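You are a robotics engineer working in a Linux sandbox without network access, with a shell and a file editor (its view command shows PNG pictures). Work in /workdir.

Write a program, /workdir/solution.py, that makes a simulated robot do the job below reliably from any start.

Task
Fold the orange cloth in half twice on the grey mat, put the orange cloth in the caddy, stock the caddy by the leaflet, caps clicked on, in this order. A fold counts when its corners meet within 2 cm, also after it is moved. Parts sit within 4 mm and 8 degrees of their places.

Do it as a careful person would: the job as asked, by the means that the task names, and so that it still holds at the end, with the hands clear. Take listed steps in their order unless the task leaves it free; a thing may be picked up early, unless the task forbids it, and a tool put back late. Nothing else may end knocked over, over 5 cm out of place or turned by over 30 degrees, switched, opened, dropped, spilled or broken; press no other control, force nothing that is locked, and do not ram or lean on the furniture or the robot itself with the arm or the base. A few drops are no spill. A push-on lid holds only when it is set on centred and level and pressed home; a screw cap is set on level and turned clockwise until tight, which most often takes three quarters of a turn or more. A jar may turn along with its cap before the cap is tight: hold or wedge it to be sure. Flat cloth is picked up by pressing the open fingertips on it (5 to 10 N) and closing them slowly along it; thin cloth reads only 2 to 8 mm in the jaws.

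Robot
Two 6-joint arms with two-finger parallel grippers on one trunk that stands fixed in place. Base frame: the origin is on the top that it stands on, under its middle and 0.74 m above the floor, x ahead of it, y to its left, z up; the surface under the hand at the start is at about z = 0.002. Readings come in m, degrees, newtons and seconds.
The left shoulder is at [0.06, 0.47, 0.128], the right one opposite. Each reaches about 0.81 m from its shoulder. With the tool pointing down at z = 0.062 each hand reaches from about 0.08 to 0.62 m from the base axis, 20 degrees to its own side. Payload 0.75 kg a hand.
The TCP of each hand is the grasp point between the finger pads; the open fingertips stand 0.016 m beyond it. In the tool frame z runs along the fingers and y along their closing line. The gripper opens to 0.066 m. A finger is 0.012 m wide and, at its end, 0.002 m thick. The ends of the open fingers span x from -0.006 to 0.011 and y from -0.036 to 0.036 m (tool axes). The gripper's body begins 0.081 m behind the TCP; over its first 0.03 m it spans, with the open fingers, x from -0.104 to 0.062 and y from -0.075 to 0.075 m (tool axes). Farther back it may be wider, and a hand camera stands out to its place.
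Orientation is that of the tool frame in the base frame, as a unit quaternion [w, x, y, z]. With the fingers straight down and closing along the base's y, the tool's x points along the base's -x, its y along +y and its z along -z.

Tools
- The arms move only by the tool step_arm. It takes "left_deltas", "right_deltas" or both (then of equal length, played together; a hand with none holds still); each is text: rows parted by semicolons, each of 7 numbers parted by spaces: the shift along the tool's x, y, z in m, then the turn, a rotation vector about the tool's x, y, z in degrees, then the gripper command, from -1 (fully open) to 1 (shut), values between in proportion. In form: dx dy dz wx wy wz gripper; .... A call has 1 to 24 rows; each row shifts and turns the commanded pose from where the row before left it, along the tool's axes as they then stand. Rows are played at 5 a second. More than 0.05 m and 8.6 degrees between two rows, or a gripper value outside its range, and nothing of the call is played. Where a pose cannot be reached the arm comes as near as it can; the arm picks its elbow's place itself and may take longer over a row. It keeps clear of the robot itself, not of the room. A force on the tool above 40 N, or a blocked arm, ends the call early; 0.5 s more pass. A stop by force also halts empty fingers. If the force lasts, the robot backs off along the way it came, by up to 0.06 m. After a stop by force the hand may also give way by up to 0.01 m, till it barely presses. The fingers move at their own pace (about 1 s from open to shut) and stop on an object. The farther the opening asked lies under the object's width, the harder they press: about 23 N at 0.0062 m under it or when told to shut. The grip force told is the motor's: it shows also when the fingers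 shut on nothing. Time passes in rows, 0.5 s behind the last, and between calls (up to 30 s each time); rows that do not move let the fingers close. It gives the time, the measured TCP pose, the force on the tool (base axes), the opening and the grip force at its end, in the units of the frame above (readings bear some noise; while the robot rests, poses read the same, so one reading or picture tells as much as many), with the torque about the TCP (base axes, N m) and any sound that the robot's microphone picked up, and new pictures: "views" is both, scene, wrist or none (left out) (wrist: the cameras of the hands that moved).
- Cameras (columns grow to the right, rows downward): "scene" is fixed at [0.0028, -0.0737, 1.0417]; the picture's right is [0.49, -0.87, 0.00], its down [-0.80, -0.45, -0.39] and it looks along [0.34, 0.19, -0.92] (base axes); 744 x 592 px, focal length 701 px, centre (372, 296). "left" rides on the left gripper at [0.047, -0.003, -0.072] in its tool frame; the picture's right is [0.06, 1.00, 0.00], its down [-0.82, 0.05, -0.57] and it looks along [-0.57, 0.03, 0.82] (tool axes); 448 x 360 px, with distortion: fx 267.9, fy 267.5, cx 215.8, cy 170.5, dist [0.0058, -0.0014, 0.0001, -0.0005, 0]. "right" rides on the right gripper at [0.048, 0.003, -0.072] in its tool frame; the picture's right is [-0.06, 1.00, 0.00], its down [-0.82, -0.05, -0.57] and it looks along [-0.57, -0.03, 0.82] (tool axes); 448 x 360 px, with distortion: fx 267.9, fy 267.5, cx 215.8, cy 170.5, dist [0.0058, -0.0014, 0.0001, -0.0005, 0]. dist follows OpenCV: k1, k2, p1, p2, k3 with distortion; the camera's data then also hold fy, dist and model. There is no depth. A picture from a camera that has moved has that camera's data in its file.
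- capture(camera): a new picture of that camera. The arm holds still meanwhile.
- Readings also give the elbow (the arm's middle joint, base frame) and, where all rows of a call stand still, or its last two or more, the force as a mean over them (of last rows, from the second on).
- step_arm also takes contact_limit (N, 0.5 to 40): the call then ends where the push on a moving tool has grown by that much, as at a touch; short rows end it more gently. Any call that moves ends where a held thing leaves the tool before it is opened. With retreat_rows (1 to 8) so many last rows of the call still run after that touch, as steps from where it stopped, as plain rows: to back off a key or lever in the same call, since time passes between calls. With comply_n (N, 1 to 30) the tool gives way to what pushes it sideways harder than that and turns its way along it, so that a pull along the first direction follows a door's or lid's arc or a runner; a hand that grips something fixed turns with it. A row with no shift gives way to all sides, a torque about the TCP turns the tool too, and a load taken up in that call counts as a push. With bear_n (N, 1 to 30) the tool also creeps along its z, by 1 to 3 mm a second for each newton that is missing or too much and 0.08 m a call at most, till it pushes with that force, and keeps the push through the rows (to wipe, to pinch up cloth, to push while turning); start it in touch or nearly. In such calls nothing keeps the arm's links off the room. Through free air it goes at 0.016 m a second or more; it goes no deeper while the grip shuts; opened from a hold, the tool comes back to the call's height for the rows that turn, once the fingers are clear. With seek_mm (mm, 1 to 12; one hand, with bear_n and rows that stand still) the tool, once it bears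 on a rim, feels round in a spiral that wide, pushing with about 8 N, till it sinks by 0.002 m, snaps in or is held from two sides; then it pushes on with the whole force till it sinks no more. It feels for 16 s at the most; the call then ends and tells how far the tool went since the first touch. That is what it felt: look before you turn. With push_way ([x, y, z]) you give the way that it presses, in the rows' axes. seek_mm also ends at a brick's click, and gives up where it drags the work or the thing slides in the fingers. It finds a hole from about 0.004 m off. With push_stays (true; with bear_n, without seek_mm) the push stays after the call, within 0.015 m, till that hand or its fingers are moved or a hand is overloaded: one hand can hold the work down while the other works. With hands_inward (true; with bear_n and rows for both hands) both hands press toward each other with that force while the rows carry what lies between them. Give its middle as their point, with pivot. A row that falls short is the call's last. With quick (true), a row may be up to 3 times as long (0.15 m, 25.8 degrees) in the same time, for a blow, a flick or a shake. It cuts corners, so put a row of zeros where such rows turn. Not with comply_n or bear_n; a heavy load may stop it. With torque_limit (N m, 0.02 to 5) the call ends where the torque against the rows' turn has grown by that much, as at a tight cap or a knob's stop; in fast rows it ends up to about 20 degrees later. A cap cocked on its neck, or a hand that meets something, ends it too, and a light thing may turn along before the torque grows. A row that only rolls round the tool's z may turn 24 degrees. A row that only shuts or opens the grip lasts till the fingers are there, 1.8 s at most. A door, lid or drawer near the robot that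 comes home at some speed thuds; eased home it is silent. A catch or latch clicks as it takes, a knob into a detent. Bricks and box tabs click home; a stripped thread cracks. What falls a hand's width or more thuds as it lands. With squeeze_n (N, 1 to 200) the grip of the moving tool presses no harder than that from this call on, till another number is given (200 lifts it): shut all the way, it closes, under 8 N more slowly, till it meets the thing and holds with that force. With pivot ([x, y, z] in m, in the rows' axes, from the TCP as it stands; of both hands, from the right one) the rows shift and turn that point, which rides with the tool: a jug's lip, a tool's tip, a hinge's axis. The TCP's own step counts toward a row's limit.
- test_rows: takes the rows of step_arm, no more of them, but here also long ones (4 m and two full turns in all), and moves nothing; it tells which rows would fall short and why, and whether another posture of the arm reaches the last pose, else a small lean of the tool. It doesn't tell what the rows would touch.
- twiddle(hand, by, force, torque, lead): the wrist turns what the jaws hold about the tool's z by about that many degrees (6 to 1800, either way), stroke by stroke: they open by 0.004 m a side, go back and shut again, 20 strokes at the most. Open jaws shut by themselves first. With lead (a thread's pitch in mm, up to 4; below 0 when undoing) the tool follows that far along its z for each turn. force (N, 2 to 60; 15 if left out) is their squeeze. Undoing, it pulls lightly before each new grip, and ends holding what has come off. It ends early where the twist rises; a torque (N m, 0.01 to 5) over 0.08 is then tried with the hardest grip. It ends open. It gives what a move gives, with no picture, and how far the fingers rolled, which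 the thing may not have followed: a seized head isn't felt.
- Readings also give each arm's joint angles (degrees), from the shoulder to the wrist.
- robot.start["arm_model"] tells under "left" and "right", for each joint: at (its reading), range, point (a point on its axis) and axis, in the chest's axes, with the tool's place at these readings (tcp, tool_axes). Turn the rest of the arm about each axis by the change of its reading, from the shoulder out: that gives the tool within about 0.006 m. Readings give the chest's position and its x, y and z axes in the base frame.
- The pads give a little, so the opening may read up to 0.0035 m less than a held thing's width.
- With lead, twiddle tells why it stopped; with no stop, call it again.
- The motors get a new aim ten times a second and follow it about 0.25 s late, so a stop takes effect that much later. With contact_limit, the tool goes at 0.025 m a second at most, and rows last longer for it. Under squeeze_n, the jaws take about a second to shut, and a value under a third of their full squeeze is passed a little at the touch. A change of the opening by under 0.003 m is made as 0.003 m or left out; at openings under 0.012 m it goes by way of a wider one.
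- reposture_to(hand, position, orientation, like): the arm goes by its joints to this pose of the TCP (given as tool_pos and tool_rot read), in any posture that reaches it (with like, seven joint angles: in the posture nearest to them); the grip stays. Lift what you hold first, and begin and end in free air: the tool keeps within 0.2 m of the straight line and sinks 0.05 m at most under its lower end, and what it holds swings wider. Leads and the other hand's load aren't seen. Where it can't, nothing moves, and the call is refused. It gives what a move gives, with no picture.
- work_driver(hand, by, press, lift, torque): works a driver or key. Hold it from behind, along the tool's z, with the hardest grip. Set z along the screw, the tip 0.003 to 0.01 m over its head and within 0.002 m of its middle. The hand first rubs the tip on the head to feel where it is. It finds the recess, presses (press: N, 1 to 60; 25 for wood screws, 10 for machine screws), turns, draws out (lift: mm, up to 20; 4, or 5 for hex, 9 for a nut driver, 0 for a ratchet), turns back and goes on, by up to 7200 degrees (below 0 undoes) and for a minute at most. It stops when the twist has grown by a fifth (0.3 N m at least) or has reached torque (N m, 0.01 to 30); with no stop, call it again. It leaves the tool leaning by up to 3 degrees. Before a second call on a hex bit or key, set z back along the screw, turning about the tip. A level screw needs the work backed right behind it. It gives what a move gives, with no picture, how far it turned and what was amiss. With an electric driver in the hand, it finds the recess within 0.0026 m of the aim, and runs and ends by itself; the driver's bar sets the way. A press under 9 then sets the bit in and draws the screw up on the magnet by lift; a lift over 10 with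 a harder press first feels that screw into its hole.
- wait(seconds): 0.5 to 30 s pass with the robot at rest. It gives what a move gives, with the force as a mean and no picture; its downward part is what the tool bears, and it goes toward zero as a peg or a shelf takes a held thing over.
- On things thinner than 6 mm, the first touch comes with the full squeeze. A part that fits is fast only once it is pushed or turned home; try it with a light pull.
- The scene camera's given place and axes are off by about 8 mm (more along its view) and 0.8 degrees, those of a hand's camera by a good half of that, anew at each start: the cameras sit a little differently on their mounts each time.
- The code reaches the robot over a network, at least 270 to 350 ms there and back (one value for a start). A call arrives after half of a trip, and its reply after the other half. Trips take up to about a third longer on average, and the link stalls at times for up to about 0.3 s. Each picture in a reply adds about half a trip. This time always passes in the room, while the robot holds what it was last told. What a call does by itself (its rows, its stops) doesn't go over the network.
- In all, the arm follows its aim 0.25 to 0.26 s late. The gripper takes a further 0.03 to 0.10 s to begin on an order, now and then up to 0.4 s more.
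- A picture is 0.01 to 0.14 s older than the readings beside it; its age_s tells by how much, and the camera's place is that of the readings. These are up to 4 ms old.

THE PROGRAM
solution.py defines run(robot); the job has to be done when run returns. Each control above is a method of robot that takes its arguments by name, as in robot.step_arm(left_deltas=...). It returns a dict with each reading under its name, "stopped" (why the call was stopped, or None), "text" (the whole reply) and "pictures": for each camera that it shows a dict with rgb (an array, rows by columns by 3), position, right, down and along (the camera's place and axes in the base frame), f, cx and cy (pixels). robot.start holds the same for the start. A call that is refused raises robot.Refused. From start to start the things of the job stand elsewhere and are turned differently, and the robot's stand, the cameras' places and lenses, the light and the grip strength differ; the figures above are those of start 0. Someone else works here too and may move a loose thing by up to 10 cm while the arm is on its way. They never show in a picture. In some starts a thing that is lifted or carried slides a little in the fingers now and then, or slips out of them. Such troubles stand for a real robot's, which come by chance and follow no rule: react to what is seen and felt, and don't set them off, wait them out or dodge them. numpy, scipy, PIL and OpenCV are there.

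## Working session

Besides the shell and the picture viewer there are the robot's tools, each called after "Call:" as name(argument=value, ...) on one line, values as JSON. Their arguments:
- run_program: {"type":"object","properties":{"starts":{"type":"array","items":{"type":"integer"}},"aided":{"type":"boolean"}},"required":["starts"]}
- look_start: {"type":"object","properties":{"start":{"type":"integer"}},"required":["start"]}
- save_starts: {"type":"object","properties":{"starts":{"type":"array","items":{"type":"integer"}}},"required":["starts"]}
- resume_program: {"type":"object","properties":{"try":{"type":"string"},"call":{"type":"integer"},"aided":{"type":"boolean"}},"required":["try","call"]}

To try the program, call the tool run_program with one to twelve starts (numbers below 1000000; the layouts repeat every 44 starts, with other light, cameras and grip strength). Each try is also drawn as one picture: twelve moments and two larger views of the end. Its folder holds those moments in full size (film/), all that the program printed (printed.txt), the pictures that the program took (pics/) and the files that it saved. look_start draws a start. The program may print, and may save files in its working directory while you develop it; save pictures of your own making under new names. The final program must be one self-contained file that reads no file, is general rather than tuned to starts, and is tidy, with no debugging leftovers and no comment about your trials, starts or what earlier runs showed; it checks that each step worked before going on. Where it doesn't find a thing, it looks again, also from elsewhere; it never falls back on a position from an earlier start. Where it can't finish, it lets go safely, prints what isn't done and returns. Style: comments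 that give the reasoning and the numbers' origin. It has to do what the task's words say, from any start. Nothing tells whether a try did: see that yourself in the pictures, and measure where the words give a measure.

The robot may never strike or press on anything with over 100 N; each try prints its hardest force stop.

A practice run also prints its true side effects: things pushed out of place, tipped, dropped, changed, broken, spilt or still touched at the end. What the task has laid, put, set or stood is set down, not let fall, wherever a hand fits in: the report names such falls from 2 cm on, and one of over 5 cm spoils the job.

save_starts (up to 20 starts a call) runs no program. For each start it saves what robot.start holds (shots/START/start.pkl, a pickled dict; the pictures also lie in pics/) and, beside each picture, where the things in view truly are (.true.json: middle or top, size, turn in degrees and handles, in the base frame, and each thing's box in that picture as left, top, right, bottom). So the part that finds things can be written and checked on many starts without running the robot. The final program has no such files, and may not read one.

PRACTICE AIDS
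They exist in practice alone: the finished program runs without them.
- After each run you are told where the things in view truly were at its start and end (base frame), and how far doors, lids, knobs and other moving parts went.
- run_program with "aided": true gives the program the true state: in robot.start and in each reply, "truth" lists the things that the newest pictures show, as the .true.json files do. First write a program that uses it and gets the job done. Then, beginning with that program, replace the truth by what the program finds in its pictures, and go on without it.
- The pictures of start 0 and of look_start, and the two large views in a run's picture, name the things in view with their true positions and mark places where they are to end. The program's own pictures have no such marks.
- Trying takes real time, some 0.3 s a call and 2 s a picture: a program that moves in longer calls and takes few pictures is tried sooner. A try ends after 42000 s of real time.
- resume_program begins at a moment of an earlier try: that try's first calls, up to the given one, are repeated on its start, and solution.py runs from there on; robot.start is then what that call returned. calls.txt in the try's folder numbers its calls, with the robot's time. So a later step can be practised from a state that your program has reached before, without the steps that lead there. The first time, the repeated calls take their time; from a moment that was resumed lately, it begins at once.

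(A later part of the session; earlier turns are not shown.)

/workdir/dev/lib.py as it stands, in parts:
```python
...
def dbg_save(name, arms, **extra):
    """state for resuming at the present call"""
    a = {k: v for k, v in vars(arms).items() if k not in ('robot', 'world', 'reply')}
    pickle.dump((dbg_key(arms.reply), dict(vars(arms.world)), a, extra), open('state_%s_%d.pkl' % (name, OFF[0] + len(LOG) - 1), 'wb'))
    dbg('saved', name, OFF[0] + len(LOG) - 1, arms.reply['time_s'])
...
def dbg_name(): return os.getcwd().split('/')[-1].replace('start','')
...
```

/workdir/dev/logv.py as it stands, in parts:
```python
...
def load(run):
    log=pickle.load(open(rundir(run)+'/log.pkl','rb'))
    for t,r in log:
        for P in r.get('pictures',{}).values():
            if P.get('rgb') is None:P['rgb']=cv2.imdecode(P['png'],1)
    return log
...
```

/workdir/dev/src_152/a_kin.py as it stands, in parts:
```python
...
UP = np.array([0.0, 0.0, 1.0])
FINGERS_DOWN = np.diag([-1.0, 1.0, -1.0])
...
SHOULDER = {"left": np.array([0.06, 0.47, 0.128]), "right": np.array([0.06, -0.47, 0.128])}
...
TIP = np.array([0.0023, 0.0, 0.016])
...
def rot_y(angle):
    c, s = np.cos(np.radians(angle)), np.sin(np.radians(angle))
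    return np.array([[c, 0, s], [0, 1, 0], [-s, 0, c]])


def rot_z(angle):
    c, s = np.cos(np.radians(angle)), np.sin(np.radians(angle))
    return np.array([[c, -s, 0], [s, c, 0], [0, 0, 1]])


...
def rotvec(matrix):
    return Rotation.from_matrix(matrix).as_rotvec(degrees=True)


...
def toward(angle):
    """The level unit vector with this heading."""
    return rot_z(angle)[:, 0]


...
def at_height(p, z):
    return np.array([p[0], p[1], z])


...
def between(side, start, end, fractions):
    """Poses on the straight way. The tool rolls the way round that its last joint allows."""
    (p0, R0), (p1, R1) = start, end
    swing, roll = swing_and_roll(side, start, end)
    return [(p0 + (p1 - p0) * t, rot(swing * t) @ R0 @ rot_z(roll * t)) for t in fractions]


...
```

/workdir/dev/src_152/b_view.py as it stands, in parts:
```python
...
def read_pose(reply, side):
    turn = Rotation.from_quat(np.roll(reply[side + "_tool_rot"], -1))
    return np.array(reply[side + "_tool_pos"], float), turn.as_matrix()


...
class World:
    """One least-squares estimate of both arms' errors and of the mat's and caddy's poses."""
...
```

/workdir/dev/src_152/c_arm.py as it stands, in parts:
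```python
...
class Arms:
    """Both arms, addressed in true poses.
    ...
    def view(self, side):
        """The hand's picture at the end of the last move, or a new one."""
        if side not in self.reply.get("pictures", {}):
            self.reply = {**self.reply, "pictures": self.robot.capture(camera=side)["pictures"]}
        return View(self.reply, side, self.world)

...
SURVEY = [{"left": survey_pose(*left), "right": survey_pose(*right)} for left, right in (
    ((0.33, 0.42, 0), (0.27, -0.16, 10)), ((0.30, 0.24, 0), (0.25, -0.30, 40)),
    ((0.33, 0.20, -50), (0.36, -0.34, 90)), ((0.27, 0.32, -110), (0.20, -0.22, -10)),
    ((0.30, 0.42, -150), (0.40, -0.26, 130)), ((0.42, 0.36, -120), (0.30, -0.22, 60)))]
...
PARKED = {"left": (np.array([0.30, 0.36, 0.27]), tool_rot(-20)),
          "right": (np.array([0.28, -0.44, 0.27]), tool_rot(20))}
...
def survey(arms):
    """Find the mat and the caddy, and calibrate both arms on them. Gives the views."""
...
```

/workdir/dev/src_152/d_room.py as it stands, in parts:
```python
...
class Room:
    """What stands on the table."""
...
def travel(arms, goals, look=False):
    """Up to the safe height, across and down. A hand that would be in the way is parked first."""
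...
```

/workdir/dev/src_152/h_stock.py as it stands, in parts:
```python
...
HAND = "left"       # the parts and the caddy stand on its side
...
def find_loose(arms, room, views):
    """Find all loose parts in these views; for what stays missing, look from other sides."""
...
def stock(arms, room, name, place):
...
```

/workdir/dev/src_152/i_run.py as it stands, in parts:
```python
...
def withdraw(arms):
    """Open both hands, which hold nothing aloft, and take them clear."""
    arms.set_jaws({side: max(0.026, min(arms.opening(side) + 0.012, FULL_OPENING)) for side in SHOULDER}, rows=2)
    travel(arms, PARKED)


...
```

Call:
run_program(starts=[20,21,22,23,24,25])

```text
start 20: the program ran to its end; ended at 2893 s after 984 calls; force stops 0; side effects: none; picture: runs/153_start20/film.png
truly, at the start (base frame, m): orange cloth middle [0.406, -0.162, 0.02], its own corners [[0.323, -0.11, 0.014], [0.352, -0.193, 0.003], [0.465, -0.26, 0.003], [0.397, -0.066, 0.013]], 24% lying open; grey mat top [0.375, -0.145, 0.002], turned -90.0 degrees; caddy top [0.378, 0.129, 0.005], turned 176.0 degrees; white spray bottle middle [0.226, 0.288, 0.048], turned -45.0 degrees; red air blower middle [0.444, 0.436, 0.059], turned -68.0 degrees; yellow swab tube middle [0.158, 0.289, 0.039], turned -140.0 degrees; green putty pot middle [0.235, 0.105, 0.022], turned -75.0 degrees; blue bottle cap middle [0.382, 0.44, 0.015], turned -82.0 degrees; black tube cap middle [0.262, 0.422, 0.009], turned -176.0 degrees; green pot lid middle [0.126, 0.128, 0.008], turned 170.0 degrees; teal cleaning caddy middle [0.38, 0.16, 0.018], turned 176.0 degrees; leaflet middle [0.632, 0.334, 0.133], turned -88.0 degrees
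truly, at the end (base frame, m): orange cloth middle [0.274, -0.075, 0.008], its own corners [[0.2, -0.13, 0.004], [0.205, -0.128, 0.003], [0.207, -0.139, 0.009], [0.2, -0.133, 0.011]], 25% lying open; grey mat top [0.375, -0.145, 0.002], turned -90.0 degrees; caddy top [0.378, 0.129, 0.005], turned 176.0 degrees; white spray bottle middle [0.226, 0.288, 0.048], turned -45.0 degrees; red air blower middle [0.444, 0.436, 0.059], turned -68.0 degrees; yellow swab tube middle [0.158, 0.289, 0.039], turned -140.0 degrees; green putty pot middle [0.235, 0.105, 0.022], turned -75.0 degrees; blue bottle cap middle [0.382, 0.44, 0.015], turned -82.0 degrees; black tube cap middle [0.262, 0.422, 0.009], turned -176.0 degrees; green pot lid middle [0.126, 0.128, 0.008], turned 170.0 degrees; red data lead middle [0.233, -0.453, 0.002]; yellow data lead middle [0.33, -0.453, 0.002]; red data plug middle [0.257, -0.545, 0.004], turned 90.0 degrees; yellow data plug middle [0.306, -0.545, 0.004], turned 90.0 degrees; yellow data plug middle [0.354, -0.545, 0.004], turned 90.0 degrees; blue data lead middle [0.427, -0.453, 0.002]
Not done: cloth, bottle, blue cap, blower, tube, black cap, pot, lid (there is no way to draw the cloth into the caddy).

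start 21: the program ran to its end; ended at 1158 s after 449 calls; force stops 0; side effects: none; picture: runs/153_start21/film.png
truly, at the start (base frame, m): orange cloth middle [0.415, -0.088, 0.021], its own corners [[0.305, -0.079, 0.007], [0.384, -0.112, 0.003], [0.509, -0.155, 0.006], [0.432, 0.033, 0.004]], 32% lying open; grey mat top [0.375, -0.145, 0.002], turned -90.0 degrees; caddy top [0.446, 0.2, 0.004], turned -90.0 degrees; white spray bottle middle [0.042, 0.115, 0.048], turned -133.0 degrees; red air blower middle [0.095, 0.044, 0.059], turned -104.0 degrees; yellow swab tube middle [0.243, 0.449, 0.039], turned -31.0 degrees; green putty pot middle [0.156, 0.165, 0.022], turned -165.0 degrees; blue bottle cap middle [0.49, 0.343, 0.015], turned 59.0 degrees; black tube cap middle [0.365, 0.344, 0.009], turned 130.0 degrees; green pot lid middle [0.246, 0.211, 0.008], turned -58.0 degrees; teal cleaning caddy middle [0.415, 0.2, 0.017], turned -90.0 degrees; leaflet middle [0.644, 0.285, 0.133], turned -90.0 degrees
truly, at the end (base frame, m): orange cloth middle [0.449, 0.218, 0.008], its own corners [[0.396, 0.148, 0.005], [0.393, 0.149, 0.005], [0.395, 0.137, 0.008], [0.397, 0.138, 0.01]], 26% lying open; grey mat top [0.375, -0.145, 0.002], turned -90.0 degrees; caddy top [0.446, 0.2, 0.004], turned -90.0 degrees; white spray bottle middle [0.32, 0.272, 0.052], turned 152.0 degrees; red air blower middle [0.32, 0.22, 0.063], turned -142.0 degrees; yellow swab tube middle [0.322, 0.17, 0.043], turned 66.0 degrees; green putty pot middle [0.321, 0.129, 0.026], turned -154.0 degrees; blue bottle cap middle [0.32, 0.272, 0.091], turned 106.0 degrees; black tube cap middle [0.322, 0.17, 0.081], turned -56.0 degrees; green pot lid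 middle [0.321, 0.129, 0.048], turned 15.0 degrees; red data lead middle [0.233, -0.453, 0.002]; yellow data lead middle [0.33, -0.453, 0.002]; red data plug middle [0.257, -0.545, 0.004], turned 90.0 degrees; yellow data plug middle [0.306, -0.545, 0.004], turned 90.0 degrees; yellow data plug middle [0.354, -0.545, 0.004], turned 90.0 degrees; blue data lead middle [0.427, -0.453, 0.002]

start 22: the program ran to its end; ended at 1213 s after 461 calls; force stops 0; side effects: none; picture: runs/153_start22/film.png
truly, at the start (base frame, m): orange cloth middle [0.4, -0.085, 0.019], its own corners [[0.295, -0.095, 0.004], [0.365, -0.125, 0.003], [0.479, -0.176, 0.006], [0.427, 0.052, 0.003]], 40% lying open; grey mat top [0.375, -0.045, 0.002], turned -90.0 degrees; caddy top [0.446, 0.3, 0.004], turned -90.0 degrees; white spray bottle middle [0.238, 0.288, 0.048], turned 30.0 degrees; red air blower middle [0.23, 0.566, 0.059], turned 24.0 degrees; yellow swab tube middle [0.096, 0.287, 0.039], turned 71.0 degrees; green putty pot middle [0.085, 0.108, 0.022], turned 5.0 degrees; blue bottle cap middle [0.385, 0.491, 0.015], turned -77.0 degrees; black tube cap middle [0.311, 0.539, 0.009], turned 39.0 degrees; green pot lid middle [0.49, 0.489, 0.008], turned 139.0 degrees; teal cleaning caddy middle [0.415, 0.3, 0.017], turned -90.0 degrees; leaflet middle [0.644, 0.385, 0.133], turned -90.0 degrees
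truly, at the end (base frame, m): orange cloth middle [0.446, 0.314, 0.008], its own corners [[0.399, 0.237, 0.017], [0.398, 0.236, 0.008], [0.393, 0.238, 0.012], [0.394, 0.238, 0.014]], 26% lying open; grey mat top [0.375, -0.045, 0.002], turned -90.0 degrees; caddy top [0.444, 0.301, 0.004], turned -90.0 degrees; white spray bottle middle [0.318, 0.37, 0.052], turned 58.0 degrees; red air blower middle [0.318, 0.321, 0.063], turned -58.0 degrees; yellow swab tube middle [0.32, 0.272, 0.043], turned -117.0 degrees; green putty pot middle [0.32, 0.23, 0.026], turned -71.0 degrees; blue bottle cap middle [0.318, 0.37, 0.091], turned -97.0 degrees; black tube cap middle [0.32, 0.272, 0.081], turned -65.0 degrees; green pot lid middle [0.32, 0.23, 0.048], turned 90.0 degrees; red data plug middle [0.257, -0.445, 0.004], turned 88.0 degrees; yellow data plug middle [0.306, -0.445, 0.004], turned 91.0 degrees; yellow data plug middle [0.354, -0.445, 0.004], turned 93.0 degrees; teal cleaning caddy middle [0.413, 0.301, 0.017], turned -90.0 degrees; red data lead middle [0.232, -0.353, 0.002]; yellow data lead middle [0.33, -0.353, 0.002]

start 23: the program ran to its end; ended at 737 s after 243 calls; force stops 0; side effects: none; picture: runs/153_start23/film.png
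truly, at the start (base frame, m): orange cloth middle [0.387, -0.221, 0.021], its own corners [[0.296, -0.166, 0.003], [0.341, -0.241, 0.003], [0.479, -0.316, 0.005], [0.442, -0.118, 0.004]], 33% lying open; grey mat top [0.375, -0.195, 0.002], turned -90.0 degrees; caddy top [0.446, 0.15, 0.004], turned -90.0 degrees; white spray bottle middle [0.235, 0.143, 0.048], turned 94.0 degrees; red air blower middle [0.121, 0.349, 0.059], turned -39.0 degrees; yellow swab tube middle [0.249, 0.086, 0.039], turned -57.0 degrees; green putty pot middle [0.14, -0.036, 0.022], turned -171.0 degrees; blue bottle cap middle [0.495, 0.307, 0.015], turned 98.0 degrees; black tube cap middle [0.242, 0.312, 0.009], turned -45.0 degrees; green pot lid middle [0.156, 0.124, 0.008], turned -100.0 degrees; blue data lead middle [0.427, -0.503, 0.002]; yellow data lead middle [0.33, -0.503, 0.002]; teal cleaning caddy middle [0.415, 0.15, 0.017], turned -90.0 degrees; blue data plug middle [0.403, -0.595, 0.004], turned 90.0 degrees; yellow data plug middle [0.354, -0.595, 0.004], turned 90.0 degrees; blue data plug middle [0.451, -0.595, 0.004], turned 90.0 degrees
truly, at the end (base frame, m): orange cloth middle [0.451, 0.156, 0.008], its own corners [[0.405, 0.075, 0.007], [0.399, 0.076, 0.013], [0.406, 0.077, 0.014], [0.408, 0.075, 0.005]], 26% lying open; grey mat top [0.375, -0.195, 0.002], turned -90.0 degrees; caddy top [0.446, 0.15, 0.004], turned -90.0 degrees; white spray bottle middle [0.32, 0.222, 0.052], turned 111.0 degrees; red air blower middle [0.121, 0.349, 0.059], turned -39.0 degrees; yellow swab tube middle [0.249, 0.086, 0.039], turned -57.0 degrees; green putty pot middle [0.14, -0.036, 0.022], turned -171.0 degrees; blue bottle cap middle [0.32, 0.222, 0.091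], turned 119.0 degrees; black tube cap middle [0.242, 0.312, 0.009], turned -45.0 degrees; green pot lid middle [0.156, 0.124, 0.008], turned -100.0 degrees; red data lead middle [0.233, -0.503, 0.002]; yellow data lead middle [0.33, -0.503, 0.002]; yellow data plug middle [0.306, -0.595, 0.004], turned 90.0 degrees; blue data lead middle [0.427, -0.503, 0.002]; yellow data plug middle [0.354, -0.595, 0.004], turned 90.0 degrees; blue data plug middle [0.403, -0.595, 0.004], turned 90.0 degrees
Not done: blower, tube, black cap, pot, lid (the blower is not in its place).

start 24: the program ran to its end; ended at 866 s after 341 calls; force stops 0; side effects: none; picture: runs/153_start24/film.png
truly, at the start (base frame, m): orange cloth middle [0.419, -0.105, 0.02], its own corners [[0.315, -0.06, 0.003], [0.377, -0.124, 0.003], [0.514, -0.199, 0.006], [0.451, 0.004, 0.004]], 34% lying open; grey mat top [0.375, -0.145, 0.002], turned -90.0 degrees; caddy top [0.446, 0.2, 0.004], turned -90.0 degrees; white spray bottle middle [0.101, 0.123, 0.048], turned 175.0 degrees; red air blower middle [0.4, 0.495, 0.059], turned 74.0 degrees; yellow swab tube middle [0.196, 0.188, 0.039], turned -151.0 degrees; green putty pot middle [0.068, 0.228, 0.022], turned 15.0 degrees; blue bottle cap middle [0.461, 0.356, 0.015], turned -6.0 degrees; black tube cap middle [0.322, 0.469, 0.009], turned -165.0 degrees; green pot lid middle [0.169, 0.343, 0.008], turned 179.0 degrees; teal cleaning caddy middle [0.415, 0.2, 0.017], turned -90.0 degrees; leaflet middle [0.644, 0.285, 0.133], turned -90.0 degrees
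truly, at the end (base frame, m): orange cloth middle [0.45, 0.21, 0.008], its own corners [[0.404, 0.133, 0.013], [0.403, 0.129, 0.009], [0.398, 0.13, 0.009], [0.397, 0.133, 0.011]], 26% lying open; grey mat top [0.375, -0.145, 0.002], turned -90.0 degrees; caddy top [0.445, 0.2, 0.004], turned -90.0 degrees; white spray bottle middle [0.32, 0.269, 0.052], turned -139.0 degrees; red air blower middle [0.319, 0.221, 0.063], turned 15.0 degrees; yellow swab tube middle [0.32, 0.172, 0.043], turned 5.0 degrees; green putty pot middle [0.321, 0.129, 0.026], turned 41.0 degrees; blue bottle cap middle [0.32, 0.269, 0.091], turned 12.0 degrees; black tube cap middle [0.32, 0.172, 0.081], turned 121.0 degrees; green pot lid middle [0.321, 0.129, 0.048], turned 143.0 degrees; yellow data lead middle [0.33, -0.453, 0.002]; red data lead middle [0.233, -0.453, 0.002]; yellow data plug middle [0.306, -0.545, 0.004], turned 90.0 degrees; red data plug middle [0.257, -0.545, 0.004], turned 90.0 degrees; yellow data plug middle [0.354, -0.545, 0.004], turned 90.0 degrees; blue data lead middle [0.427, -0.453, 0.002]

start 25: the program ran to its end; ended at 983 s after 361 calls; force stops 0; side effects: none; picture: runs/153_start25/film.png
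truly, at the start (base frame, m): orange cloth middle [0.418, -0.052, 0.017], its own corners [[0.307, -0.045, 0.003], [0.373, -0.082, 0.003], [0.486, -0.145, 0.004], [0.466, 0.082, 0.005]], 41% lying open; grey mat top [0.375, -0.045, 0.002], turned -90.0 degrees; caddy top [0.446, 0.3, 0.004], turned -90.0 degrees; white spray bottle middle [0.458, 0.503, 0.048], turned 125.0 degrees; red air blower middle [0.074, 0.16, 0.059], turned -31.0 degrees; yellow swab tube middle [0.351, 0.542, 0.039], turned 156.0 degrees; green putty pot middle [0.241, 0.322, 0.022], turned -38.0 degrees; blue bottle cap middle [0.445, 0.437, 0.015], turned -36.0 degrees; black tube cap middle [0.378, 0.453, 0.009], turned -106.0 degrees; green pot lid middle [0.241, 0.423, 0.008], turned -31.0 degrees; blue data plug middle [0.403, -0.445, 0.004], turned 90.0 degrees; yellow data plug middle [0.354, -0.445, 0.004], turned 90.0 degrees; blue data plug middle [0.451, -0.445, 0.004], turned 90.0 degrees; yellow data plug middle [0.306, -0.445, 0.004], turned 90.0 degrees; blue data lead middle [0.427, -0.353, 0.002]; yellow data lead middle [0.33, -0.353, 0.002]
truly, at the end (base frame, m): orange cloth middle [0.451, 0.315, 0.009], its own corners [[0.405, 0.236, 0.005], [0.405, 0.238, 0.007], [0.403, 0.237, 0.017], [0.409, 0.238, 0.021]], 26% lying open; grey mat top [0.375, -0.045, 0.002], turned -90.0 degrees; caddy top [0.444, 0.3, 0.004], turned -90.0 degrees; white spray bottle middle [0.317, 0.371, 0.052], turned 94.0 degrees; red air blower middle [0.317, 0.32, 0.063], turned 7.0 degrees; yellow swab tube middle [0.32, 0.271, 0.043], turned -127.0 degrees; green putty pot middle [0.318, 0.23, 0.026], turned 46.0 degrees; blue bottle cap middle [0.317, 0.371, 0.091], turned -143.0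 degrees; black tube cap middle [0.32, 0.271, 0.081], turned 100.0 degrees; green pot lid middle [0.318, 0.23, 0.048], turned -120.0 degrees; red data plug middle [0.257, -0.445, 0.004], turned 90.0 degrees; yellow data plug middle [0.306, -0.445, 0.004], turned 89.0 degrees; yellow data plug middle [0.354, -0.445, 0.004], turned 90.0 degrees; teal cleaning caddy middle [0.413, 0.3, 0.017], turned -90.0 degrees; red data lead middle [0.233, -0.353, 0.002]; yellow data lead middle [0.33, -0.353, 0.002]
```

View /workdir/runs/153_start20/film.png

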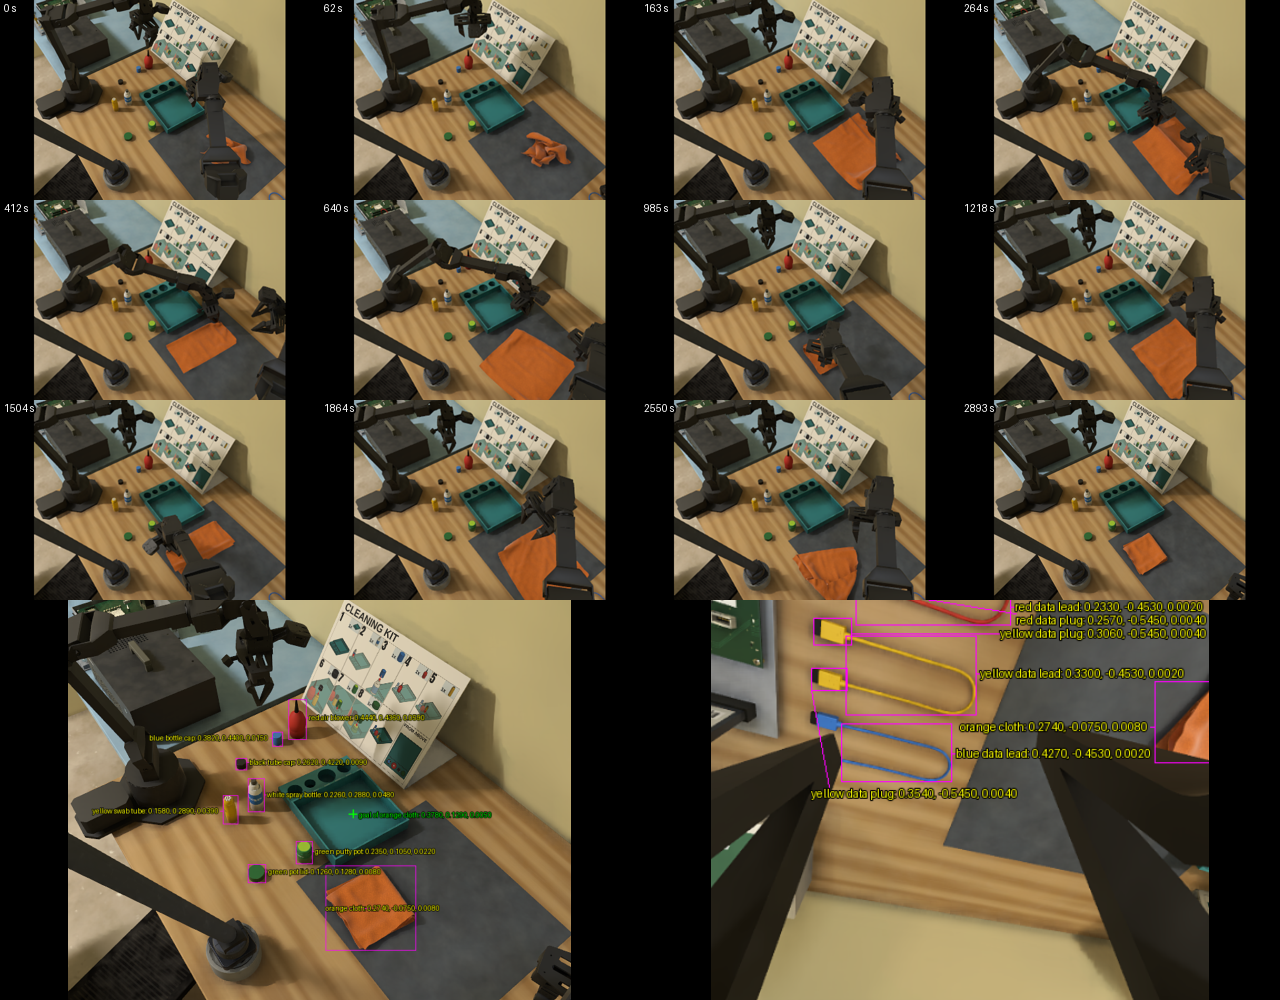

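View /workdir/runs/153_start23/film.png

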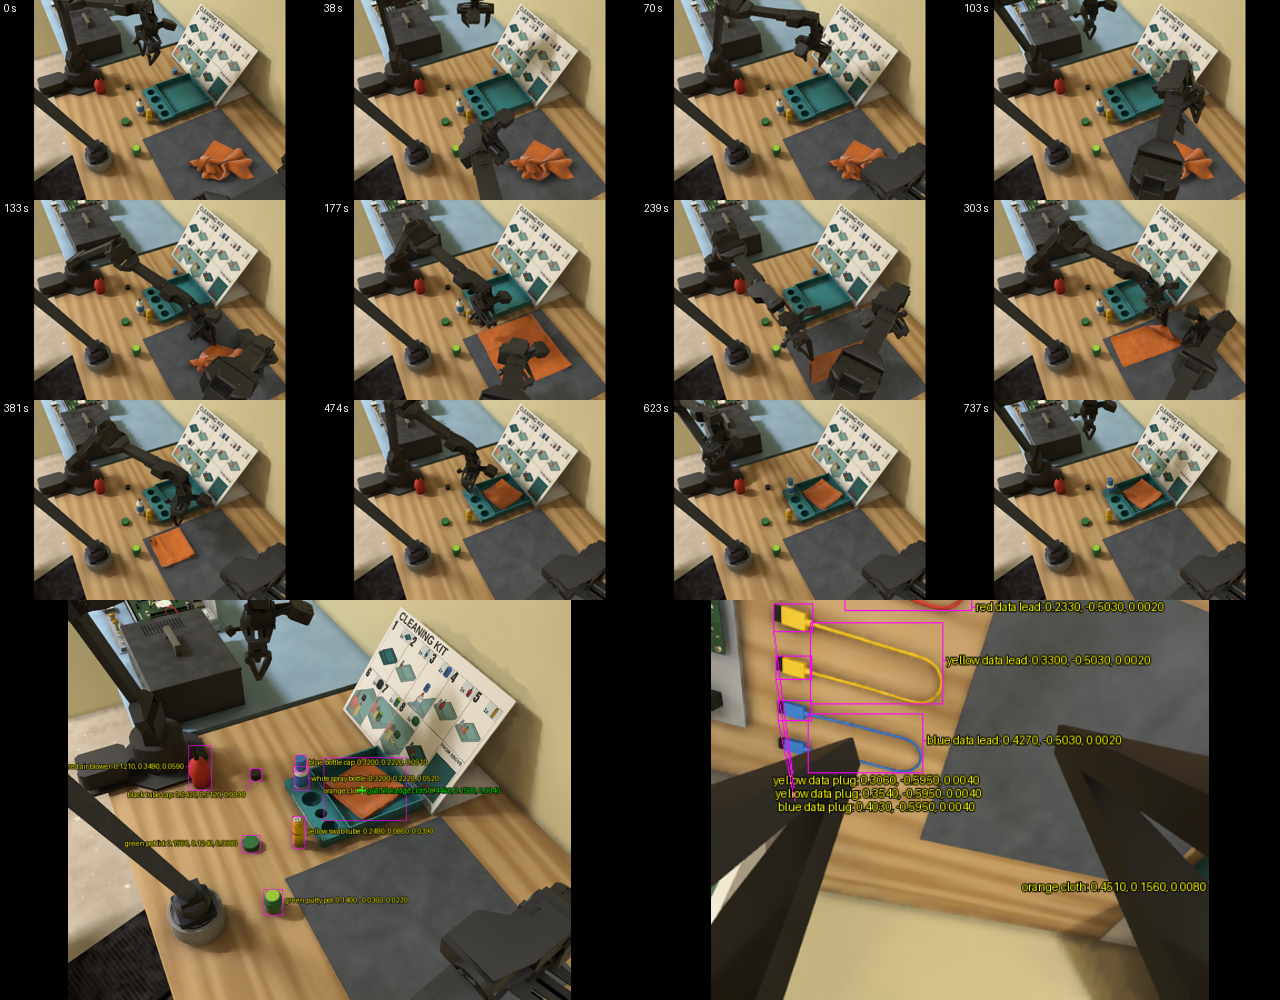

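```bash
cd /workdir; ls runs/153_start23 runs/153_start23/film; ls runs/153_start23/pics | wc -l; ls runs/153_start23/pics | tail -6; tail -5 runs/153_start23/calls.txt | cut -c1-200
```

```text
runs/153_start23:
calls.txt
film
film.png
pics
printed.txt
solution.py

runs/153_start23/film:
00_0s.png
01_38s.png
02_70s.png
03_103s.png
04_133s.png
05_177s.png
06_239s.png
07_303s.png
08_381s.png
09_474s.png
10_623s.png
11_737s.png
266
283_left.json
283_left.png
284_left.json
284_left.png
285_left.json
285_left.png
239 726.0 s step_arm
240 727.9 s step_arm
241 730.6 s step_arm
242 731.9 s step_arm
243 736.4 s step_arm
```

```bash
cd /workdir; cat > dev/x56.py <<'E'
def main(robot):
    arms = Arms(robot, World()); room=Room(arms.world)
    views = survey(arms); dbg_save("survey", arms)
    find_loose(arms, room, [view for view in views if view.side == HAND][:len(SURVEY)])
    if '23' in dbg_name(): stock(arms, room, 'blower', (1,None,0))
    withdraw(arms)
E
python dev/build.py dev dev/x56.py; cat dev/fake.py; cat dev/build.py
```

```text
"""a robot that only adds up its rows, for catching exceptions"""
import sys;sys.path.insert(0,'/workdir/dev')
from replay import *
class Fake:
    Refused=Exception
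    def __init__(s,reply):
        s.start=dict(reply);s.start['pictures']={};s.r=dict(s.start);s.n=0;s.pose={k:read_pose(reply,k) for k in SHOULDER}
    def step_arm(s,**k):
        r=dict(s.r);s.n+=1
        for side in SHOULDER:
            if side+'_deltas' not in k:continue
            p,R=s.pose[side];rows=k[side+'_deltas'].split(';');assert len(rows)<=24
            for row in rows:
                v=np.array(row.split(),float);assert norm(v[:3])<=.05 and norm(v[3:6])<=8.6,v
                p=p+R@v[:3];R=R@rot(v[3:6]);q=inverse(side,p,R)
                if not reachable(side,p,R,0):print('unreachable',side,p,q)
            s.pose[side]=p,R;r[side+'_tool_pos']=p;r[side+'_tool_rot']=np.roll(Rotation.from_matrix(R).as_quat(),1)
            r[side+'_opening']=max(.002,(1-v[6])/2*.066);r[side+'_grasp_force']=20.
        r['stopped']=None;r['text']='';r['time_s']+=len(rows)*.2+.8;s.r=r;return r
    def capture(s,**k):return {'pictures':{}}
def state(run,name):
    f=sorted(glob.glob(rundir(run)+f'/state_{name}*.pkl'),key=lambda f:int(f[:-4].split('_')[-1]))[0];k,wd,a,e=pickle.load(open(f,'rb'));w=World();vars(w).update(wd);return w,int(f[:-4].split('_')[-1])
def sheet_at(run,name,log=None,n=3):
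    w,i=state(run,name);log=log or load(run);off=0
    l=([x for x in open(rundir(run)+'/dbg.txt') if x.startswith('resumed')]+['-'])[0].split()
    if l[0]=='resumed':off=int(l[1][:-4].split('_')[-1])
    vs=[View(r,'right',w) for t,r in log[:i-off+1] if 'right' in r.get('pictures',{}) and 'right_opening' in r][-n:]
    w.adjust(vs,('mat','caddy'),CLOSE,keep=False);return Sheet.seen_in(vs,np.array([.37,-.12,0])),w,log[i-off][1]
import glob
"""build.py dev [experiment.py] | final | lib"""
import sys,glob,re
parts=[open(f).read().rstrip('\n')+'\n' for f in sorted(glob.glob('/workdir/src/*.py'))]
src='\n\n'.join(parts)
if sys.argv[1]=='final':
    src='\n'.join(l for l in src.split('\n') if not l.rstrip().endswith('#DBG'))
    assert 'dbg' not in src.lower()
    open('/workdir/solution.py','w').write(src)
else:
    src=src.replace('def run(robot):','def main(robot):')+'\n\n'+open('/workdir/dev/hook.py').read()
    open('/workdir/dev/lib.py','w').write(src)
    if sys.argv[1]=='dev':
        if len(sys.argv)>2:src+='\n\n'+open(sys.argv[2]).read()
        src+='\n\ndef run(robot):\n    dev_run(robot, main)\n'
        open('/workdir/solution.py','w').write(src)
compile(src,'s','exec')
```

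Call:
run_program(starts=[23,20], aided=true)

```text
start 23: the program ran to its end; ended at 327 s after 93 calls; force stops 0; side effects: none; picture: runs/154_start23/film.png
truly, at the start (base frame, m): orange cloth middle [0.387, -0.221, 0.021], its own corners [[0.296, -0.166, 0.003], [0.341, -0.241, 0.003], [0.479, -0.316, 0.005], [0.442, -0.118, 0.004]], 33% lying open; grey mat top [0.375, -0.195, 0.002], turned -90.0 degrees; caddy top [0.446, 0.15, 0.004], turned -90.0 degrees; white spray bottle middle [0.235, 0.143, 0.048], turned 94.0 degrees; red air blower middle [0.121, 0.349, 0.059], turned -39.0 degrees; yellow swab tube middle [0.249, 0.086, 0.039], turned -57.0 degrees; green putty pot middle [0.14, -0.036, 0.022], turned -171.0 degrees; blue bottle cap middle [0.495, 0.307, 0.015], turned 98.0 degrees; black tube cap middle [0.242, 0.312, 0.009], turned -45.0 degrees; green pot lid middle [0.156, 0.124, 0.008], turned -100.0 degrees; blue data lead middle [0.427, -0.503, 0.002]; yellow data lead middle [0.33, -0.503, 0.002]; teal cleaning caddy middle [0.415, 0.15, 0.017], turned -90.0 degrees; blue data plug middle [0.403, -0.595, 0.004], turned 90.0 degrees; yellow data plug middle [0.354, -0.595, 0.004], turned 90.0 degrees; blue data plug middle [0.451, -0.595, 0.004], turned 90.0 degrees
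truly, at the end (base frame, m): orange cloth middle [0.387, -0.221, 0.021], its own corners [[0.296, -0.166, 0.003], [0.341, -0.241, 0.003], [0.479, -0.316, 0.005], [0.442, -0.118, 0.004]], 33% lying open; grey mat top [0.375, -0.195, 0.002], turned -90.0 degrees; caddy top [0.446, 0.15, 0.004], turned -90.0 degrees; white spray bottle middle [0.235, 0.143, 0.048], turned 94.0 degrees; red air blower middle [0.121, 0.349, 0.059], turned -39.0 degrees; yellow swab tube middle [0.249, 0.086, 0.039], turned -57.0 degrees; green putty pot middle [0.14, -0.036, 0.022], turned -171.0 degrees; blue bottle cap middle [0.495, 0.307, 0.015], turned 98.0 degrees; black tube cap middle [0.242, 0.312, 0.009], turned -45.0 degrees; green pot lid middle [0.156, 0.124, 0.008], turned -100.0 degrees; red data lead middle [0.233, -0.503, 0.002]; yellow data lead middle [0.33, -0.503, 0.002]; yellow data plug middle [0.306, -0.595, 0.004], turned 90.0 degrees; blue data lead middle [0.427, -0.503, 0.002]; yellow data plug middle [0.354, -0.595, 0.004], turned 90.0 degrees; blue data plug middle [0.403, -0.595, 0.004], turned 90.0 degrees
<run_path>.Trouble: the blower is not in its place

start 20: the program ran to its end; ended at 93 s after 27 calls; force stops 0; side effects: none; picture: runs/154_start20/film.png
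truly, at the start (base frame, m): orange cloth middle [0.406, -0.162, 0.02], its own corners [[0.323, -0.11, 0.014], [0.352, -0.193, 0.003], [0.465, -0.26, 0.003], [0.397, -0.066, 0.013]], 24% lying open; grey mat top [0.375, -0.145, 0.002], turned -90.0 degrees; caddy top [0.378, 0.129, 0.005], turned 176.0 degrees; white spray bottle middle [0.226, 0.288, 0.048], turned -45.0 degrees; red air blower middle [0.444, 0.436, 0.059], turned -68.0 degrees; yellow swab tube middle [0.158, 0.289, 0.039], turned -140.0 degrees; green putty pot middle [0.235, 0.105, 0.022], turned -75.0 degrees; blue bottle cap middle [0.382, 0.44, 0.015], turned -82.0 degrees; black tube cap middle [0.262, 0.422, 0.009], turned -176.0 degrees; green pot lid middle [0.126, 0.128, 0.008], turned 170.0 degrees; teal cleaning caddy middle [0.38, 0.16, 0.018], turned 176.0 degrees; leaflet middle [0.632, 0.334, 0.133], turned -88.0 degrees
truly, at the end (base frame, m): orange cloth middle [0.406, -0.162, 0.02], its own corners [[0.323, -0.11, 0.014], [0.352, -0.193, 0.003], [0.465, -0.26, 0.003], [0.397, -0.066, 0.013]], 24% lying open; grey mat top [0.375, -0.145, 0.002], turned -90.0 degrees; caddy top [0.378, 0.129, 0.005], turned 176.0 degrees; white spray bottle middle [0.226, 0.288, 0.048], turned -45.0 degrees; red air blower middle [0.444, 0.436, 0.059], turned -68.0 degrees; yellow swab tube middle [0.158, 0.289, 0.039], turned -140.0 degrees; green putty pot middle [0.235, 0.105, 0.022], turned -75.0 degrees; blue bottle cap middle [0.382, 0.44, 0.015], turned -82.0 degrees; black tube cap middle [0.262, 0.422, 0.009], turned -176.0 degrees; green pot lid middle [0.126, 0.128, 0.008], turned 170.0 degrees; red data lead middle [0.233, -0.453, 0.002]; yellow data lead middle [0.33,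 -0.453, 0.002]; red data plug middle [0.257, -0.545, 0.004], turned 90.0 degrees; yellow data plug middle [0.306, -0.545, 0.004], turned 90.0 degrees; yellow data plug middle [0.354, -0.545, 0.004], turned 90.0 degrees; blue data lead middle [0.427, -0.453, 0.002]
```

```bash
cd /workdir; grep -A24 "## blower" runs/154_start23/dbg.txt | cut -c1-300; grep -E "^found|^see|^fallen|LOST" runs/154_start23/dbg.txt | cut -c1-200; ls runs/154_start23/dbg
```

```text
## blower
saved preblower 25 92.3
 26   99 l n14 [0.1295 0.3913 0.1814] e [ 3.8 -0.   1.4 -0.1 -0.4  0.2] F [2.0, -0.7, 2.4] op 0.0659 0.0  
see blower [ 1.  -2.7  0. ] 0.8
 27  101 l n4 [0.1242 0.3495 0.1309] e [-1.2  0.8  0.9  0.3  0.4  0.1] F [0.6, -0.1, 3.3] op 0.0659 0.0  
see blower [-0.2 -0.2  0.2] 0.8
 28  104 l n9 [0.1251 0.3479 0.0482] e [-0.3 -0.5  9.2  0.1 -0.2 -0. ] F [-0.5, -0.5, 3.1] op 0.0659 0.1  ["left hand out of reach, approached as far as the arm can: row 8 (row 8: the arm would meet the robot's body; short by 0.009 m and 0.0 degrees)"]
## LOST blower pick None
{'name': 'red air blower', 'centre': [0.121, 0.349, 0.059], 'size': [0.047, 0.047, 0.118], 'yaw': -39.0, 'tilt': 0, 'foot_top_z': [0.0, 0.118]}
 30  110 l n23 [0.3233 0.4187 0.2522] e [-1.  -1.2 -2.7 -0.2  0.4 -0.3] F [-4.5, 0.5, -3.1] op 0.0659 0.1  
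 31  113 l n9 [0.2954 0.242  0.2552] e [1.  1.9 0.3 0.4 0.1 0.3] F [-3.9, 3.6, -3.4] op 0.0659 0.1  
 32  116 l n11 [0.3269 0.2036 0.2564] e [ 0.4 -0.6  1.6 -0.2 -0.3  0.1] F [-4.6, 4.2, -3.5] op 0.0659 0.0  
 33  120 l n13 [0.2722 0.3235 0.2543] e [ 0.3 -1.8 -0.5  0.1  0.1 -0.1] F [2.7, -4.2, 3.5] op 0.0659 0.0  
 34  123 l n9 [0.3046 0.4229 0.2538] e [-0.1  0.2 -1.  -0.2  0.3 -0.2] F [3.0, -1.5, 3.8] op 0.0659 0.1  
 35  126 l n8 [0.4216 0.3659 0.2552] e [-1.2  1.1  0.3 -0.1  0.  -0. ] F [-5.3, 2.7, -4.2] op 0.0659 0.1  
caddy [-0.3 -0.2 -0.1] [[299, 311], [413, 413]]
found {'blower': [124, 351], 'tube': [251, 82], 'pot': [138, -42], 'blue cap': [501, 305], 'bottle': [239, 143], 'lid': [158, 123], 'black cap': [247, 312]}
 36  131 l n17 [0.0928 0.3712 0.1785] e [ 2.6 -1.  -1.4  0.2 -0.5  0.1] F [1.8, -2.2, 3.0] op 0.0659 0.1  
see blower [ 2.2 -2.4  0.1] 0.83
 37  133 l n4 [0.1259 0.3494 0.1303] e [-0.5  0.7  0.3  0.  -0.1  0.1] F [-0.2, -1.2, 2.6] op 0.0659 0.0  
see blower [-0.8  0.7  0.4] 0.85
 38  136 l n9 [0.1259 0.3492 0.0704] e [ 0.2 -0.3 31.4 -0.  -0.  -0.1] F [0.2, -1.3, 2.8] op 0.0659 0.0  ["left hand out of reach, approached as far as the arm can: row 6 (row 6: the arm would meet the robot's body; short by 0.008 m and 0.0 degrees)"]
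## LOST blower pick None
{'name': 'red air blower', 'centre': [0.121, 0.349, 0.059], 'size': [0.047, 0.047, 0.118], 'yaw': -39.0, 'tilt': 0, 'foot_top_z': [0.0, 0.118]}
 40  140 l n14 [0.3243 0.4201 0.2518] e [ 0.   0.1 -3.1 -0.1  0.5 -0.2] F [-5.1, 0.8, -3.2] op 0.0659 0.0  
found {'blower': [125, 351], 'tube': [251, 82], 'pot': [139, -40], 'blue cap': [501, 306], 'bottle': [239, 143], 'lid': [158, 123], 'black cap': [247, 312]}
see blower [ 1.  -2.7  0. ] 0.8
see blower [-0.2 -0.2  0.2] 0.8
## LOST blower pick None
found {'blower': [124, 351], 'tube': [251, 82], 'pot': [138, -42], 'blue cap': [501, 305], 'bottle': [239, 143], 'lid': [158, 123], 'black cap': [247, 312]}
see blower [ 2.2 -2.4  0.1] 0.83
see blower [-0.8  0.7  0.4] 0.85
## LOST blower pick None
found {'blower': [125, 351], 'tube': [251, 82], 'pot': [138, -42], 'blue cap': [501, 305], 'bottle': [239, 143], 'lid': [159, 123], 'black cap': [247, 312]}
fallen blower [0.1246 0.3514 0.    ] 0.65 [0. 0. 1.] {'name': 'red air blower', 'centre': [0.121, 0.349, 0.059], 'size': [0.047, 0.047, 0.118], 'yaw': -39.0, 'tilt': 0, 'foot_top_z': [0.0, 0.118]}
see blower [ 0.6 -1.3  0. ] 0.79
see blower [-0.3 -0.2  0.1] 0.82
## LOST blower pick None
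found {'blower': [125, 351], 'tube': [251, 82], 'pot': [138, -42], 'blue cap': [501, 305], 'bottle': [239, 143], 'lid': [159, 123], 'black cap': [247, 312]}
fallen blower [0.1245 0.3513 0.    ] 0.63 [-0.  0.  1.] {'name': 'red air blower', 'centre': [0.121, 0.349, 0.059], 'size': [0.047, 0.047, 0.118], 'yaw': -39.0, 'tilt': 0, 'foot_top_z': [0.0, 0.118]}
see blower [ 0.4 -1.   0. ] 0.82
see blower [-0.3 -0.   0.2] 0.84
## LOST blower pick None
found {'blower': [124, 351], 'tube': [251, 82], 'pot': [138, -41], 'blue cap': [501, 305], 'bottle': [239, 143], 'lid': [159, 123], 'black cap': [247, 312]}
fallen blower [0.1244 0.3512 0.    ] 0.59 [-0. -0.  1.] {'name': 'red air blower', 'centre': [0.121, 0.349, 0.059], 'size': [0.047, 0.047, 0.118], 'yaw': -39.0, 'tilt': 0, 'foot_top_z': [0.0, 0.118]}
see blower [ 1.3 -1.6  0.1] 0.84
see blower [-0.3  0.7  0.4] 0.82
## LOST blower pick None
found {'blower': [124, 351], 'tube': [251, 82], 'pot': [138, -42], 'blue cap': [501, 305], 'bottle': [239, 143], 'lid': [159, 123], 'black cap': [247, 312]}
fallen blower [0.1242 0.351  0.    ] 0.59 [0. 0. 1.] {'name': 'red air blower', 'centre': [0.121, 0.349, 0.059], 'size': [0.047, 0.047, 0.118], 'yaw': -39.0, 'tilt': 0, 'foot_top_z': [0.0, 0.118]}
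see blower [ 0.3 -1.5  0. ] 0.82
see blower [-0.3 -0.1  0.2] 0.85
## LOST blower pick None
026_P_overblower.jpg
027_P_overblower.jpg
036_P_overblower.jpg
037_P_overblower.jpg
049_P_overblower.jpg
050_P_overblower.jpg
063_P_overblower.jpg
064_P_overblower.jpg
077_P_overblower.jpg
078_P_overblower.jpg
090_P_overblower.jpg
091_P_overblower.jpg
```

```bash
cd /workdir; cat > dev/x57.py <<'E'
import re,json
def main(robot):
    arms = Arms(robot, World()); robot=robot.r
    travel(arms, PARKED)
    p0,R0=read_pose(arms.reply,'left'); out=[]; shown=0
    for d in (0,-60,-110):
      for r in (0.10,0.115,0.13,0.145,0.16,0.18,0.2):
        for lean in (0,-15,-30):
          for turn in (0,30,60,90,130) if d!=-60 else (0,-30,30,-60,60,-90,90,130):
            tip=at_height(SHOULDER['left'],0.004)+toward(d)*r
            R=rot_z(d)@rot_y(-lean)@rot_z(turn)@FINGERS_DOWN
            rows=[];p,Q=p0,R0
            for z in (0.25,0.2,0.0):
                q=tip+UP*z-R@TIP
                if z==0.25:
                    for a,b in between('left',(p,Q),(q,R),[.25,.5,.75,1]):
                        rows.append((*(Q.T@(a-p)),*rotvec(Q.T@b),-1));p,Q=a,b
                else: rows.append((*(Q.T@(q-p)),*rotvec(Q.T@R),-1));p,Q=q,R
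            try: t=robot.test_rows(left_deltas='; '.join(' '.join('%.5f'%v for v in row) for row in rows))
            except robot.Refused as e: t={'text':'REF '+str(e)}
            out.append((d,r,lean,turn,t['text']))
            if shown<2 and 'body' in t['text']: shown+=1; print(t)
    json.dump(out,open('probe.json','w'))
E
python dev/build.py dev dev/x57.py; python - <<'E'
import glob,json,numpy as np
N=['white spray bottle','red air blower','yellow swab tube','green putty pot','blue bottle cap','black tube cap','green pot lid']
rows=[]
for s in range(20):
    T={}
    for f in glob.glob(f'/workdir/shots/{s}/**/*.true.json',recursive=True):
        d=json.load(open(f)); d=d if isinstance(d,list) else d.get('things',d)
        for t in d:T[t['name']]=t
    for n in N:
        if n in T: c=T[n]['centre']; rows.append((round(np.hypot(c[0]-.06,c[1]-.47),3),s,n[-8:],c[:2], round(np.hypot(*c[:2]),3)))
    c=T.get('teal cleaning caddy'); m=T.get('grey mat')
    print(s, m and m['top'][1], c and (c['centre'][:2],c['yaw']), end=' | ')
print(); print(sorted(rows)[:8]); print(sorted(rows,key=lambda r:r[-1])[:5])
E
```

```text
0 -0.195 ([0.415, 0.15], -90.0) | 1 None None | 2 -0.145 ([0.424, 0.183], -180.0) | 3 -0.145 ([0.415, 0.2], -90.0) | 4 -0.145 ([0.415, 0.2], -90.0) | 5 -0.195 ([0.415, 0.15], -90.0) | 6 -0.145 ([0.415, 0.2], -90.0) | 7 -0.195 ([0.415, 0.15], -90.0) | 8 -0.095 ([0.415, 0.25], -90.0) | 9 -0.145 ([0.415, 0.2], -90.0) | 10 -0.145 ([0.415, 0.2], -90.0) | 11 -0.145 ([0.415, 0.2], -90.0) | 12 -0.145 ([0.415, 0.2], -90.0) | 13 -0.145 ([0.415, 0.2], -90.0) | 14 -0.145 ([0.394, 0.126], 175.0) | 15 -0.095 None | 16 -0.195 ([0.415, 0.15], -90.0) | 17 None None | 18 None None | 19 -0.145 ([0.415, 0.2], -90.0) | 
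[(np.float64(0.155), 17, ' pot lid', [0.165, 0.356], np.float64(0.392)), (np.float64(0.156), 15, 'tube cap', [0.197, 0.395], np.float64(0.441)), (np.float64(0.158), 15, ' pot lid', [0.218, 0.48], np.float64(0.527)), (np.float64(0.161), 3, 'tube cap', [0.206, 0.402], np.float64(0.452)), (np.float64(0.165), 1, 'utty pot', [0.213, 0.407], np.float64(0.459)), (np.float64(0.172), 0, ' pot lid', [0.203, 0.375], np.float64(0.426)), (np.float64(0.172), 3, 'utty pot', [0.025, 0.302], np.float64(0.303)), (np.float64(0.177), 11, 'wab tube', [0.223, 0.4], np.float64(0.458))]
[(np.float64(0.482), 13, 'wab tube', [0.096, -0.011], np.float64(0.097)), (np.float64(0.469), 6, 'r blower', [0.099, 0.003], np.float64(0.099)), (np.float64(0.491), 19, 'utty pot', [0.108, -0.019], np.float64(0.11)), (np.float64(0.451), 17, 'wab tube', [0.109, 0.022], np.float64(0.111)), (np.float64(0.495), 5, 'utty pot', [0.124, -0.021], np.float64(0.126))]
```

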